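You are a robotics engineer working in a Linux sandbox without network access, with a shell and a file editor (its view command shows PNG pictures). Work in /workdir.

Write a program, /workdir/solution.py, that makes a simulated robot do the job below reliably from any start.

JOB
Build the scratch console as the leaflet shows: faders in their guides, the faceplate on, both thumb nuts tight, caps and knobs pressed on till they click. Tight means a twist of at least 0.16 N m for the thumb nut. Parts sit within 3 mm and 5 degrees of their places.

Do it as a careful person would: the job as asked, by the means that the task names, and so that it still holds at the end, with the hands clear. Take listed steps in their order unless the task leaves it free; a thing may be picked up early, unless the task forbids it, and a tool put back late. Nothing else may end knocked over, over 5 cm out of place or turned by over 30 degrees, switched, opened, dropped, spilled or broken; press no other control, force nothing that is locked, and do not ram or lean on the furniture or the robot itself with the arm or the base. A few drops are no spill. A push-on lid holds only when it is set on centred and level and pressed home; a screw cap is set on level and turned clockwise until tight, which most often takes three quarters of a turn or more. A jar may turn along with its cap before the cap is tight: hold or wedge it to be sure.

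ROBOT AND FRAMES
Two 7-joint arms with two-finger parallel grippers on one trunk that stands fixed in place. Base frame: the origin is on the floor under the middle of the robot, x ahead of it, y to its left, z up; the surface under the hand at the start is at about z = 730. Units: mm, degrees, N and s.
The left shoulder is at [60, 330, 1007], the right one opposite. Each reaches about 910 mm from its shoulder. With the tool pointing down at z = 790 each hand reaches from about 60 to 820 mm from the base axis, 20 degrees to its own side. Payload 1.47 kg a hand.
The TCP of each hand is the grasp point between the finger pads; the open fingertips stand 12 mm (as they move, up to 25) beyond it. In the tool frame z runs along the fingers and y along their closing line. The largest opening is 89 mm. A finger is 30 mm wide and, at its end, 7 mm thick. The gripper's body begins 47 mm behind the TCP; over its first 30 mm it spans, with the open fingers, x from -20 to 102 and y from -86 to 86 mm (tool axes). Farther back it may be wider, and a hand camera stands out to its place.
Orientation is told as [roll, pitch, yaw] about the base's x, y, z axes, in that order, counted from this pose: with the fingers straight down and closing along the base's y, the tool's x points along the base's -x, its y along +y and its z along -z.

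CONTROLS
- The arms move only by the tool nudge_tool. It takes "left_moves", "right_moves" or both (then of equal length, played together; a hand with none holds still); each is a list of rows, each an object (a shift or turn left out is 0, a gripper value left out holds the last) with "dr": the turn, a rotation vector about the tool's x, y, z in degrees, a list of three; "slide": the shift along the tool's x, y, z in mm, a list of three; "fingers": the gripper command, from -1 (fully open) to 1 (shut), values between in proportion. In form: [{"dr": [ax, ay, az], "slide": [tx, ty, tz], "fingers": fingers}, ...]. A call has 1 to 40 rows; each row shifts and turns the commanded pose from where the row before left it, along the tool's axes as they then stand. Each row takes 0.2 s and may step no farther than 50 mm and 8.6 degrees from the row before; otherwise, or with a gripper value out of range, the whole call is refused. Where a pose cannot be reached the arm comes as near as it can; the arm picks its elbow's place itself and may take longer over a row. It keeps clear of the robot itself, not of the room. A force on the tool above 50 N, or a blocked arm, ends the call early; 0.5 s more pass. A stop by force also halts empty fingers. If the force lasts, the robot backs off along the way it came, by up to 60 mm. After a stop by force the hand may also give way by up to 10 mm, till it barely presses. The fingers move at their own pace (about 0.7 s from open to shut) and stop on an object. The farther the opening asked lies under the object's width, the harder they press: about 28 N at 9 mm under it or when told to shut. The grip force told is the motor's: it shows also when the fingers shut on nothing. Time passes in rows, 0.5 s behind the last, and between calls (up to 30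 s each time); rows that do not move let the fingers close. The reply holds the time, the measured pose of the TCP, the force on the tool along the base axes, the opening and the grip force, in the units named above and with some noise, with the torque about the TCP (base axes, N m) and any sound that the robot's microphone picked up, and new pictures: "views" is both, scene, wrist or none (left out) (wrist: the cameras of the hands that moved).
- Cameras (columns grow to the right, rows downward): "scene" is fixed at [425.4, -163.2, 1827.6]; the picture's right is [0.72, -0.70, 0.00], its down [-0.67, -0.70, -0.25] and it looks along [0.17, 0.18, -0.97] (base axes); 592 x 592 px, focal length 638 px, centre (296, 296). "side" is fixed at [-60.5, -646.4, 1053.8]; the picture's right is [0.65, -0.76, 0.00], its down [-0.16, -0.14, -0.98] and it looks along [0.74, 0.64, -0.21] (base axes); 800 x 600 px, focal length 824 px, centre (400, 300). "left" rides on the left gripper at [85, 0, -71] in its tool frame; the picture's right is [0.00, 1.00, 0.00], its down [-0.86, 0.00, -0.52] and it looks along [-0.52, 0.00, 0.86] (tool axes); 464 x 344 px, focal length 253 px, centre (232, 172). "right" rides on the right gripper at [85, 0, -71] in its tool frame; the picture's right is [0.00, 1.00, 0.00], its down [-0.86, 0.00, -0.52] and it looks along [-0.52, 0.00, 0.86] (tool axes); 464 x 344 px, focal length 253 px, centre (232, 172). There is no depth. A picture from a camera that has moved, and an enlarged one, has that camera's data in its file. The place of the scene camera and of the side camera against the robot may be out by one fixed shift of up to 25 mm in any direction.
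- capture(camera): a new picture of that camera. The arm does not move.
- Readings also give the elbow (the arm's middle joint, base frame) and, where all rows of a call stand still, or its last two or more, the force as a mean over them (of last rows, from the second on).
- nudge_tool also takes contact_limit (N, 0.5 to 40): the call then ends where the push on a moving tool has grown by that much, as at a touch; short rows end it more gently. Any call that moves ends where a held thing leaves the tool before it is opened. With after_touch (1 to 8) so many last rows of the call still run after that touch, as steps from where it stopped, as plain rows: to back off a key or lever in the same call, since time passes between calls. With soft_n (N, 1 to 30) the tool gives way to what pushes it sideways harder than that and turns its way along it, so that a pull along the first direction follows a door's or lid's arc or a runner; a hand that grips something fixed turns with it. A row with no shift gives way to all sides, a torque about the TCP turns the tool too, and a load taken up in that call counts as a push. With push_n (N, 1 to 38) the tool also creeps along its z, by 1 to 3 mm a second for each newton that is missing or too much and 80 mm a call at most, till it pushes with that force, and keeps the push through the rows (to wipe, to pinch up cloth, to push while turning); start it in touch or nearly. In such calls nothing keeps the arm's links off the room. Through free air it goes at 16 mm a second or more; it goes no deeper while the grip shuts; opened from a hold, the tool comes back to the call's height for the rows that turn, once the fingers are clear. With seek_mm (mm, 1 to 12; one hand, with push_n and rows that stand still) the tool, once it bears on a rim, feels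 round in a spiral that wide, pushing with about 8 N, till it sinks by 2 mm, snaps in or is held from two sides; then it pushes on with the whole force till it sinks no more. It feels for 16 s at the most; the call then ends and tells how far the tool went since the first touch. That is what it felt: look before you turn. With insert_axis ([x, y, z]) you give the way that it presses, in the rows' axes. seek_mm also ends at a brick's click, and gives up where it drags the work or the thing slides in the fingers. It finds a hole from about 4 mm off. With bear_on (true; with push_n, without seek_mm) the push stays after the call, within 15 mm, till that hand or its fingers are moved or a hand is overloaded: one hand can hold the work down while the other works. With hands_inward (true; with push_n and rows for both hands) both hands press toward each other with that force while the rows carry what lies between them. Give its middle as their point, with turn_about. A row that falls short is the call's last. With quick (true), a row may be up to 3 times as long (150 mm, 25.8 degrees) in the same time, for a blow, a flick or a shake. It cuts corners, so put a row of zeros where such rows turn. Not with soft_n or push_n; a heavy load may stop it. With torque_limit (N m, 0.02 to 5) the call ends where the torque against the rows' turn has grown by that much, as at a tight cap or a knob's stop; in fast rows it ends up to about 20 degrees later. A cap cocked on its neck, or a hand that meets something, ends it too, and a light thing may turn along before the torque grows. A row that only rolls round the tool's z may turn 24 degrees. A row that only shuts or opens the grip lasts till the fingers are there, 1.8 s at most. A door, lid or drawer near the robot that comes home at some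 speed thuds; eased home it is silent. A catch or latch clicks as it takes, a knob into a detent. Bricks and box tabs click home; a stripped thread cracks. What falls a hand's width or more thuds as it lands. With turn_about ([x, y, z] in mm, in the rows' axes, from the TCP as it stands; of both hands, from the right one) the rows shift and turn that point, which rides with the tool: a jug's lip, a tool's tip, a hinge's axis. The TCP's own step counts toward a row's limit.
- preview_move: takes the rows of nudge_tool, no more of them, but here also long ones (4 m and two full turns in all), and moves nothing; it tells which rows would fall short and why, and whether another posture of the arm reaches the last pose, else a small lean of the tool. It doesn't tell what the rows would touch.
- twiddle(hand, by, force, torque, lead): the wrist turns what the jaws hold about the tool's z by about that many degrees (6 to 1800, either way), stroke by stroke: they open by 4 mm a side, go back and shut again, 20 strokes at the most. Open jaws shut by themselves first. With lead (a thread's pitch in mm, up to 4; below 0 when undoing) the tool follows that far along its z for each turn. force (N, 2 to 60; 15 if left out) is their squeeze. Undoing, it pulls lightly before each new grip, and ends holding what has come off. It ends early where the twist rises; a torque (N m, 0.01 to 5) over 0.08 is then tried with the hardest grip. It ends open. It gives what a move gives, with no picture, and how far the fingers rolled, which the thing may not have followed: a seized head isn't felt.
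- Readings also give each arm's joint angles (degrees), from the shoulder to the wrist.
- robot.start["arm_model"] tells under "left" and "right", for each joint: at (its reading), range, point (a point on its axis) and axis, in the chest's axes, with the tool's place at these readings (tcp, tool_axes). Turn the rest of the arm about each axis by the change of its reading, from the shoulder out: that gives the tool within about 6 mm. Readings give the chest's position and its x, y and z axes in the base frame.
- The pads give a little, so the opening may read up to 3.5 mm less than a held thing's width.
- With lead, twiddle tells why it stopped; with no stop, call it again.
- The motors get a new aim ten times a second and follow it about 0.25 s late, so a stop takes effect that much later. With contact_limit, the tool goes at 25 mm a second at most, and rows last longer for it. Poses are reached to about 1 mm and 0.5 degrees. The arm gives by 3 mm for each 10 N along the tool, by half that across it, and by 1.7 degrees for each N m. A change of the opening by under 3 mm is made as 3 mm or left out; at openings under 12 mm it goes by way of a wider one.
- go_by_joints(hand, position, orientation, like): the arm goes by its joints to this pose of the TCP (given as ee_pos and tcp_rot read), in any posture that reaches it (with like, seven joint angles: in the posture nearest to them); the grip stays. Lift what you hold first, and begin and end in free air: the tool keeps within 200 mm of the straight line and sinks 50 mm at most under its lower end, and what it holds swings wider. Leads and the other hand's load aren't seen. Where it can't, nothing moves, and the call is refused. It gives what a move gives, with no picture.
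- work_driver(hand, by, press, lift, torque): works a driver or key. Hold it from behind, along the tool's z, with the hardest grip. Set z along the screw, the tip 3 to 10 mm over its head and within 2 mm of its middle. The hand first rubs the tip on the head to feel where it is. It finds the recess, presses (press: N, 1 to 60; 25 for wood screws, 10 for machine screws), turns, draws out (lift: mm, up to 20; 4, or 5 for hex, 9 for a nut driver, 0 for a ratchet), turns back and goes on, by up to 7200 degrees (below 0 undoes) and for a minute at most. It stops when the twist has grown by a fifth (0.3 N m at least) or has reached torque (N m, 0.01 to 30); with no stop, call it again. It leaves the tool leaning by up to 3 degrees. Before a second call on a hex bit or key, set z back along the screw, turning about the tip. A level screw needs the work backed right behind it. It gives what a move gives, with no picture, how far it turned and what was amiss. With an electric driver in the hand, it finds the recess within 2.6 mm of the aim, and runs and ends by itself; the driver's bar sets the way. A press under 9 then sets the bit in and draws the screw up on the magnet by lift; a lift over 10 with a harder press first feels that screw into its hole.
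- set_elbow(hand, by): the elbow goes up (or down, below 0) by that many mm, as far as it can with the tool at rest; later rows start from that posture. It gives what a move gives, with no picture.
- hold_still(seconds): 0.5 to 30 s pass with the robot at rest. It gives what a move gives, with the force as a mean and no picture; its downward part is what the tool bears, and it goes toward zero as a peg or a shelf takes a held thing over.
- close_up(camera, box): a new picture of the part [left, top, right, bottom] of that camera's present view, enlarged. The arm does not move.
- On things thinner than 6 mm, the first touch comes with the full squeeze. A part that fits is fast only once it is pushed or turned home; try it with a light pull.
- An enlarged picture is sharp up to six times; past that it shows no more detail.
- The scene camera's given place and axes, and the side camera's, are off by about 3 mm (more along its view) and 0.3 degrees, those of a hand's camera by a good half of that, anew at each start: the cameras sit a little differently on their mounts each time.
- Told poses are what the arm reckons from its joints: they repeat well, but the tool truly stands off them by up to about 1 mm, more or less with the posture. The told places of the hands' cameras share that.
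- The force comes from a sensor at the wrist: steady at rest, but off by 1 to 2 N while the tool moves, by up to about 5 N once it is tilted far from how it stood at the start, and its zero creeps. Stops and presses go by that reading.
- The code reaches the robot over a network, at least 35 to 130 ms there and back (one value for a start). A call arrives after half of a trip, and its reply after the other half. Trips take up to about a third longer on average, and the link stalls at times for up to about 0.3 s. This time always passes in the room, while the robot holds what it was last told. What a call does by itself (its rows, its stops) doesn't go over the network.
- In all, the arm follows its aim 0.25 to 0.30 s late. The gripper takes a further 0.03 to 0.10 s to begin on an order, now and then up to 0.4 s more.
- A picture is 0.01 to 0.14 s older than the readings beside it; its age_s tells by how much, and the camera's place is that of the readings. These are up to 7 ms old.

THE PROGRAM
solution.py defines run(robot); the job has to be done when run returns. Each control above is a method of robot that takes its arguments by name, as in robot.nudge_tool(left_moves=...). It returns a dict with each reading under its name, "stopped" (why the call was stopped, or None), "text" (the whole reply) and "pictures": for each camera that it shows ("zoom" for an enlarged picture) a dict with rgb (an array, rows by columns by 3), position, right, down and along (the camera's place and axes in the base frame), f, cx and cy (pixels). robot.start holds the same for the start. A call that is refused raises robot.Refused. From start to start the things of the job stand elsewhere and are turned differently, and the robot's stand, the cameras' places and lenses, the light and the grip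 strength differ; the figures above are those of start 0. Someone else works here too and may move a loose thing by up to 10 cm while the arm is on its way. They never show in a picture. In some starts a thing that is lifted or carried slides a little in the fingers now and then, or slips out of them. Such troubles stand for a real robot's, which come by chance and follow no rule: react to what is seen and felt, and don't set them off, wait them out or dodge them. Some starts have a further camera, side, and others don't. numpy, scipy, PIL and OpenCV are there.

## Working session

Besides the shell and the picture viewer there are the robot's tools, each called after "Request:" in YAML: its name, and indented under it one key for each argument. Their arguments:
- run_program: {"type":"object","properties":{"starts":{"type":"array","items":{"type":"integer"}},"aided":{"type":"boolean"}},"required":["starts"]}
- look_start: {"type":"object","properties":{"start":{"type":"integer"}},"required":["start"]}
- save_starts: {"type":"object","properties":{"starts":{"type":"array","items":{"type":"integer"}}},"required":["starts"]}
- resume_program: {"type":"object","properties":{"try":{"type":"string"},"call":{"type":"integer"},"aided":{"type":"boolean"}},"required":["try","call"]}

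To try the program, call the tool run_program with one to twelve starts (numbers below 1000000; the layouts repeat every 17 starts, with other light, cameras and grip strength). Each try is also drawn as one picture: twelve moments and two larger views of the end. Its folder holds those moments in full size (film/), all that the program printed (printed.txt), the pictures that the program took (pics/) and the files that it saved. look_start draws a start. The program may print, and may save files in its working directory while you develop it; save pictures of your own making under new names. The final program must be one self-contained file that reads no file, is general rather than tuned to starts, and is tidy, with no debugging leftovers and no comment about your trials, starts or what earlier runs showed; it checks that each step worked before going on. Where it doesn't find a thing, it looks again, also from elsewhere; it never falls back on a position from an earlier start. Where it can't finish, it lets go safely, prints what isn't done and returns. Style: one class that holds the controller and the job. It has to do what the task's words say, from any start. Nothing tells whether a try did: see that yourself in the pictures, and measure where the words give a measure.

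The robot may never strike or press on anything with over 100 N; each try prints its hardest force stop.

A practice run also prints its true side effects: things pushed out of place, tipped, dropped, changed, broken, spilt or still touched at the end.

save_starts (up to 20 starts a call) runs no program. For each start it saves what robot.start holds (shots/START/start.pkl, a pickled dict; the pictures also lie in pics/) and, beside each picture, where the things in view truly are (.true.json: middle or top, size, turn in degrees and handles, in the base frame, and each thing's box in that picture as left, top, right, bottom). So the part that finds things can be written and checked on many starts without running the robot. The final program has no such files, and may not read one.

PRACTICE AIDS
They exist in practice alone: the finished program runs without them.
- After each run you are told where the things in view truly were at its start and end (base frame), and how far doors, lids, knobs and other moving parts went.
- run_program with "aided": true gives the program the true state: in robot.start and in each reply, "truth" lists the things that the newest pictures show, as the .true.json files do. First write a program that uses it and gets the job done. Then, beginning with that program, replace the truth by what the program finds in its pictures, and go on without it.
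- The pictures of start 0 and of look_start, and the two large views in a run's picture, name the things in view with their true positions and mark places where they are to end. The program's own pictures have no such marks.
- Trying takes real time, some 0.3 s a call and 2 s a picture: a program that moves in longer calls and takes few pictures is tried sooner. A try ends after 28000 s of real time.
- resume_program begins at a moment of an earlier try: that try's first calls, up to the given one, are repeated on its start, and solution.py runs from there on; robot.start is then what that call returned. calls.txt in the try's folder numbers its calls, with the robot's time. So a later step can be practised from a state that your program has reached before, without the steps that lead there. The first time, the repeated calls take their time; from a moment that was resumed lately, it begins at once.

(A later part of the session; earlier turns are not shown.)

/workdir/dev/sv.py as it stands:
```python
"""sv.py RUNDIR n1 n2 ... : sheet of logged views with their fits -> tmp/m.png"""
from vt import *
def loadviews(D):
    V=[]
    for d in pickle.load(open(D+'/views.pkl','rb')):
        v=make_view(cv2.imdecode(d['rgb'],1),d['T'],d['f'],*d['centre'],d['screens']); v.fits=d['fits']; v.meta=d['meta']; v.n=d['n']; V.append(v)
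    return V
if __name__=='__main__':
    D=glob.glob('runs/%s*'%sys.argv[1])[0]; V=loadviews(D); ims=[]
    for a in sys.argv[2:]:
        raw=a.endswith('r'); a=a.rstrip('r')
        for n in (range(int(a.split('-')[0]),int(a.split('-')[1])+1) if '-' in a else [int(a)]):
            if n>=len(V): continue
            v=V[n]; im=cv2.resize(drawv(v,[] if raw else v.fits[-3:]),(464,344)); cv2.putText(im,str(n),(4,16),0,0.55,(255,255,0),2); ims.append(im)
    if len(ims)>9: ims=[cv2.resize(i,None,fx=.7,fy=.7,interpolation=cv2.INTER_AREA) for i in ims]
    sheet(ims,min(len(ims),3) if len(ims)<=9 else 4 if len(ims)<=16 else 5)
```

```bash
cd /workdir && cut -c1-150 runs/013_start0/log.txt | awk '/^fit faceplate/{p=1} p' | grep -v -e '^ *grip' -e look_down -e '^      support' -e 'travel' -e 'find ->' -e '-> True $' -e 'inspect ' -e 'pick ' | sed 's/ up-1.00//g; s/ up1.00//g' | sed -n 1,125p
```

```text
fit faceplate 
  calibrate 
    seat [ 2.2 -1.6  4.7] [-0.02, -0.05, -0.24]
    support (view45,view46,view47,view48) <520.7 47.9 729.5 | x-0.4> 0.86 12510
  fetch faceplate 
      placing -> <0.0 0.0 66.0 | x0.0> 
    fitting_grasp -> grasp(<665.2 325.7 760.6 | x-82.4> w30 o44 l0) 
        reset_posture 
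          swing <446.5 45.6 990.0 | x-36.4> @<446.2 45.8 990.2 | x-36.4> F[-0.1  0.  -0.6] o43.5 t289 [ 30   1   6 112   0  67   0]
        support (view50) <664.6 323.5 730.0 | x-82.6> 0.94 903
        recognise view50 [665.2 325.7 730. ] 15 -> faceplate<664.6 323.5 730.0 | x-82.6> 0.95/407
      feel <664.6 323.5 768.3 | x-82.6> -> False @<665.6 323.1 768.1 | x-82.4> F[-0.1  0.1 -0.5] o43.5 t296
      feel <664.6 323.5 760.3 | x-82.6> 3 -> False @<663.9 323.9 760.8 | x-82.9> F[ 0.   0.1 -0.5] o43.5 t298
  insert faceplate 
    placing -> <0.0 0.0 66.0 | x0.0> 
    check_hold -> (0.61,0.25) 
    feel <520.7 48.1 856.2 | x-0.6> -> False @<520.5 48.1 856.6 | x-0.2> F[-0.2  0.2 -3.8] o30.0 t307
    feel <520.7 48.1 849.2 | x-0.6> 3 -> False @<521.1 48.0 848.6 | x-0.5> F[-0.3  0.2 -3.9] o30.0 t308
    feel <520.7 48.1 825.2 | x-0.6> 1.50 3 -> True @<521.0 47.9 836.5 | x-0.5> F[-0.5  0.2 -4.1] o30.0 t311
    height -> 10.26 
    >> call 163 ['the left tool went since the first touch: [-0.1, 1.2, -0.3]', 'stopped in row 10 (left hand): it sank and bears again, or is held fr
    height -> 0.46 
  feel <520.6 48.8 814.7 | x-0.7> 0.60 6 -> True @<520.4 48.7 826.7 | x-0.7> F[-0.8 -0.2 -1.5] o30.0 t318
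  confirm faceplate 
    support (view52) <520.5 48.5 796.0 | x-0.5> 0.92 908
fit thumb nut 
  fetch thumb nut 
    fitting_grasp -> grasp(<653.2 -86.1 760.6 | x-17.7> w24 o32 l0) 
        support (view54) <651.5 -85.6 730.2 | x-2.3> 0.88 165
        recognise view54 [653.2 -86.1 730. ] 15 -> thumb nut<651.4 -85.6 730.2 | x-0.0> 0.88/63
    fitting_grasp -> grasp(<651.5 -85.6 760.7 | x82.4> w24 o38 l0) 
        support (view56) <651.7 -85.0 730.3 | x5.2> 0.82 168
        recognise view56 [651.5 -85.6 730. ] 15 -> thumb nut<651.7 -85.1 730.1 | x0.0> 0.81/51
      feel <651.7 -85.0 768.8 | x82.4> -> False @<651.5 -84.7 769.1 | x82.6> F[-0.2 -0.2  0.3] o38.4 t342
      feel <651.7 -85.0 760.8 | x82.4> 3 -> False @<651.6 -84.7 760.6 | x82.6> F[ 0.  -0.1  0.4] o38.4 t343
  insert thumb nut 
    placing -> <105.0 -80.0 68.0 | x-60.0> 
    check_hold -> (0.94,1.86) 
    feel <624.9 -34.7 846.8 | x21.6> -> False @<624.9 -34.5 847.0 | x21.5> F[-0.1 -0.1 -0.1] o23.7 t352
    feel <624.9 -34.7 839.8 | x21.6> 3 -> False @<624.3 -35.2 839.0 | x21.5> F[0.  0.  0.1] o23.7 t354
    feel <624.9 -34.7 827.2 | x21.6> 1.50 3 -> True @<625.2 -35.2 835.2 | x21.4> F[ 0.4 -0.2  0.4] o23.7 t356
    height -> 7.00 
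  tighten 
    >> call 187 ['fingers rolled: 1070.0', 'strokes: 7'] @<624.3 -35.2 832.1 | x-148.3> F[ 0.1 -0.2  0.7] o36.0 t418
    >> call 188 ['fingers rolled: 900.0', 'strokes: 6'] @<623.9 -35.2 830.0 | x-148.6> F[0.  0.  0.8] o36.0 t478
    >> call 189 ['fingers rolled: 207.0', 'strokes: 4', 'stopped: the twist at the wrist rose to the torque asked for'] @<624.0 -35.8 829.3 | x51.5 up
  confirm thumb nut 
    support (view59) <625.6 -35.4 799.3 | x-0.4> 0.82 169
fit thumb nut 
  fetch thumb nut 
    fitting_grasp -> None 
    move_aside thumb nut<746.1 -113.5 730.1 | x-0.0> 0.69/36 
      moving_plan -> (grasp(<739.9 -115.5 760.1 | x17.5 up-0.97> w24 o38 l15),<575.1 -420.8 760.0 | x-40.4 up-0.97>) 
          support (view61) <743.3 -112.0 730.2 | x7.6> 0.82 166
          recognise view61 [ 746.1 -113.5  730. ] 15 -> thumb nut<743.3 -111.9 730.1 | x0.0> 0.82/53
        feel <737.1 -113.9 768.2 | x17.5 up-0.97> -> False @<736.7 -114.1 768.7 | x17.5 up-0.97> F[0.1 0.  0.9] o37.9 t521
        feel <737.1 -113.9 760.2 | x17.5 up-0.97> 3 -> False @<737.4 -113.2 760.0 | x17.5 up-0.97> F[0.1 0.  0.7] o37.9 t523
      put_down <574.9 -420.6 759.4 | x-40.4 up-0.97> 
        feel <574.9 -420.6 763.4 | x-40.4 up-0.97> -> False @<574.8 -420.4 763.3 | x-40.5 up-0.97> F[0.2 0.3 0.5] o23.9 t531
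        feel <574.9 -420.6 759.4 | x-40.4 up-0.97> 2 3 -> False @<574.6 -420.6 759.7 | x-40.3 up-0.97> F[0.  0.1 0.4] o23.9 t533
    fitting_grasp -> grasp(<579.7 -425.0 760.5 | x-10.4> w24 o38 l0) 
        support (view63) <580.0 -425.9 730.2 | x-57.9> 0.87 165
        recognise view63 [ 579.7 -425.   730. ] 15 -> thumb nut<580.0 -425.9 730.2 | x0.0> 0.88/62
      feel <580.0 -425.8 768.7 | x-10.4> -> False @<579.5 -425.6 768.3 | x-10.2> F[0.3 0.  1.1] o38.4 t543
      feel <580.0 -425.8 760.7 | x-10.4> 3 -> False @<580.0 -426.5 761.3 | x-10.6> F[0.4 0.1 1.1] o38.4 t544
  insert thumb nut 
    placing -> <-105.0 80.0 68.0 | x0.0> 
    check_hold -> (0.44,0.35) 
    feel <418.0 127.9 847.5 | x46.4> -> False @<417.9 127.9 847.2 | x46.6> F[0.3 0.3 0.9] o23.9 t555
    feel <418.0 127.9 840.5 | x46.4> 3 -> False @<418.4 127.7 840.4 | x46.1> F[ 0.5 -0.2  0.8] o23.9 t557
    feel <418.0 127.9 827.9 | x46.4> 1.50 3 -> True @<417.8 128.1 835.9 | x46.1> F[0.  0.2 1.5] o23.7 t559
    height -> 7.04 
  tighten 
    >> call 220 ['fingers rolled: 1080.0', 'strokes: 7'] @<416.8 127.8 833.9 | x-134.1> F[ 0.4 -0.2  0.9] o36.0 t621
    >> call 221 ['fingers rolled: 900.0', 'strokes: 6'] @<417.0 127.7 831.8 | x-134.7> F[0.1 0.1 0.7] o36.0 t680
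    >> call 222 ['fingers rolled: 183.0', 'strokes: 4', 'stopped: the twist at the wrist rose to the torque asked for'] @<416.8 127.5 830.6 | x26.6 up
  confirm thumb nut 
    support (view66) <417.8 127.8 799.5 | x-0.9> 0.87 169
fit channel cap 
  fetch channel cap 
    fitting_grasp -> None 
      recognise view68 [ 572.4 -145.9  730. ] 15 -> channel cap<563.8 -150.9 736.3 | x-137.3 up-0.00> 0.99/70
    fitting_grasp -> None 
    move_aside channel cap<563.8 -150.9 736.3 | x-137.3 up-0.00> 0.99/47 
      moving_plan -> (grasp(<571.2 -145.0 757.2 | x38.9> w22 o36 l0),<555.0 -175.0 757.1 | x-42.6>) 
          support (view70) <563.9 -150.9 736.3 | x-142.6 up-0.00> 0.99 140
          recognise view70 [ 571.2 -145.   730. ] 15 -> channel cap<563.8 -151.0 736.2 | x-147.3 up-0.00> 0.99/68
        feel <571.3 -145.0 765.3 | x38.9> -> False @<571.4 -145.0 765.2 | x39.0> F[0.3 0.1 0.6] o36.0 t726
        feel <571.3 -145.0 757.3 | x38.9> 3 -> False @<571.2 -145.1 757.0 | x39.0> F[ 0.4 -0.2  0.5] o36.0 t728
      put_down <555.0 -175.0 756.8 | x-42.6> 
        feel <555.0 -175.0 760.8 | x-42.6> -> False @<555.0 -175.1 760.7 | x-42.8> F[ 0.3 -0.1  0.7] o22.4 t736
        feel <555.0 -175.0 756.8 | x-42.6> 2 3 -> False @<554.9 -175.1 757.6 | x-42.8> F[ 0.4 -0.1  0.6] o22.4 t738
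    fitting_grasp -> None 
    move_aside channel cap<548.2 -168.8 736.1 | x-87.8 up0.00> 0.99/47 
      moving_plan -> (grasp(<571.1 -190.0 757.0 | x137.2 up-0.50> w22 o36 l60),<574.9 -168.8 761.2 | x17.4 up-0.87>) 
          support (view72) <547.8 -168.4 736.0 | x-87.8 up0.00> 0.98 117
          recognise view72 [ 555.2 -175.3  730. ] 15 -> channel cap<547.1 -167.6 736.0 | x-42.5 up0.00> 0.76/31
        feel <570.7 -189.6 764.9 | x137.2 up-0.50> -> False @<570.4 -189.7 764.9 | x137.0 up-0.50> F[ 0.2 -0.6  0.8] o36.4 t752
        feel <570.7 -189.6 756.9 | x137.2 up-0.50> 3 -> False @<571.0 -189.4 756.9 | x137.0 up-0.50> F[ 0.3 -0.5  0.8] o36.4 t754
      put_down <575.0 -168.7 761.3 | x17.4 up-0.87> 
          reset_posture 
            swing <522.9 -201.8 990.0 | x15.5> @<523.1 -201.9 990.1 | x15.2> F[ 0.2 -0.1  0.5] o22.0 t763 [-15   1  30 112  -1  67   1
        feel <575.0 -168.7 765.3 | x17.4 up-0.87> -> False @<574.8 -168.5 764.7 | x17.4 up-0.86> F[ 0.5 -0.1  0.5] o22.0 t768
        feel <575.0 -168.7 761.3 | x17.4 up-0.87> 2 3 -> False @<575.0 -168.5 761.8 | x17.4 up-0.86> F[ 0.4 -0.3  0.4] o22.0 t769
    fitting_grasp -> grasp(<555.0 -175.0 760.6 | x17.2> w22 o36 l0) 
        support (view74) <555.1 -175.3 730.1 | x-162.6> 0.99 143
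        recognise view74 [ 555. -175.  730.] 15 -> channel cap<555.1 -175.3 730.1 | x17.4> 0.99/71
      feel <555.1 -175.3 768.7 | x17.4> -> False @<555.1 -174.9 768.3 | x17.3> F[0.2 0.1 0.4] o36.4 t779
      feel <555.1 -175.3 760.7 | x17.4> 3 -> False @<555.3 -174.7 761.0 | x17.3> F[0.1 0.  0.5] o36.4 t781
  insert channel cap 
    placing -> <-8.0 55.0 76.0 | x180.0> 
    check_hold -> (0.92,1.81) 
    feel <515.4 102.0 857.0 | x-0.8> -> False @<515.5 101.9 856.7 | x-1.0> F[ 0.1 -0.1  0.7] o22.0 t790
    feel <515.4 102.0 850.0 | x-0.8> 3 -> False @<515.7 101.9 850.1 | x-0.5> F[ 0.4 -0.3  0.8] o22.0 t791
    feel <515.4 102.0 836.0 | x-0.8> 1.50 3 -> False @<514.7 102.1 836.3 | x-1.0> F[ 0.3 -0.2  0.3] o22.0 t794
    height -> -0.70 
  click_on channel cap 
    feel <514.7 102.1 824.3 | x-1.0> 0.60 17 -> False @<515.4 102.5 833.9 | x-1.0> F[-2.9 -5.6 15.6] o22.0 t800
      >> call 272 ['heard: snap'] @<516.6 102.2 829.7 | x-1.2> F[ -6.9 -11.2  29.1] o22.0 t805
    feel <515.4 102.5 821.9 | x-1.0> 0.60 24 -> False @<516.6 102.2 829.7 | x-1.2> F[ -6.9 -11.2  29.1] o22.0 t805
  confirm channel cap 
    support (view77) <513.7 101.4 801.2 | x-1.7> 0.95 142
  !! confirm RuntimeError('the channel cap does not sit in its place') @<514.6 102.2 856.0 | x-0.8> F[0.5 0.  0.6] o30.0 t808 [23.6, 40.7, 27.
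recover 
fit channel cap 
```

```bash
cd /workdir && python3 dev/sv.py 013 28 51 56 58 59 68 72 76 77
```

```text
(no output)
```

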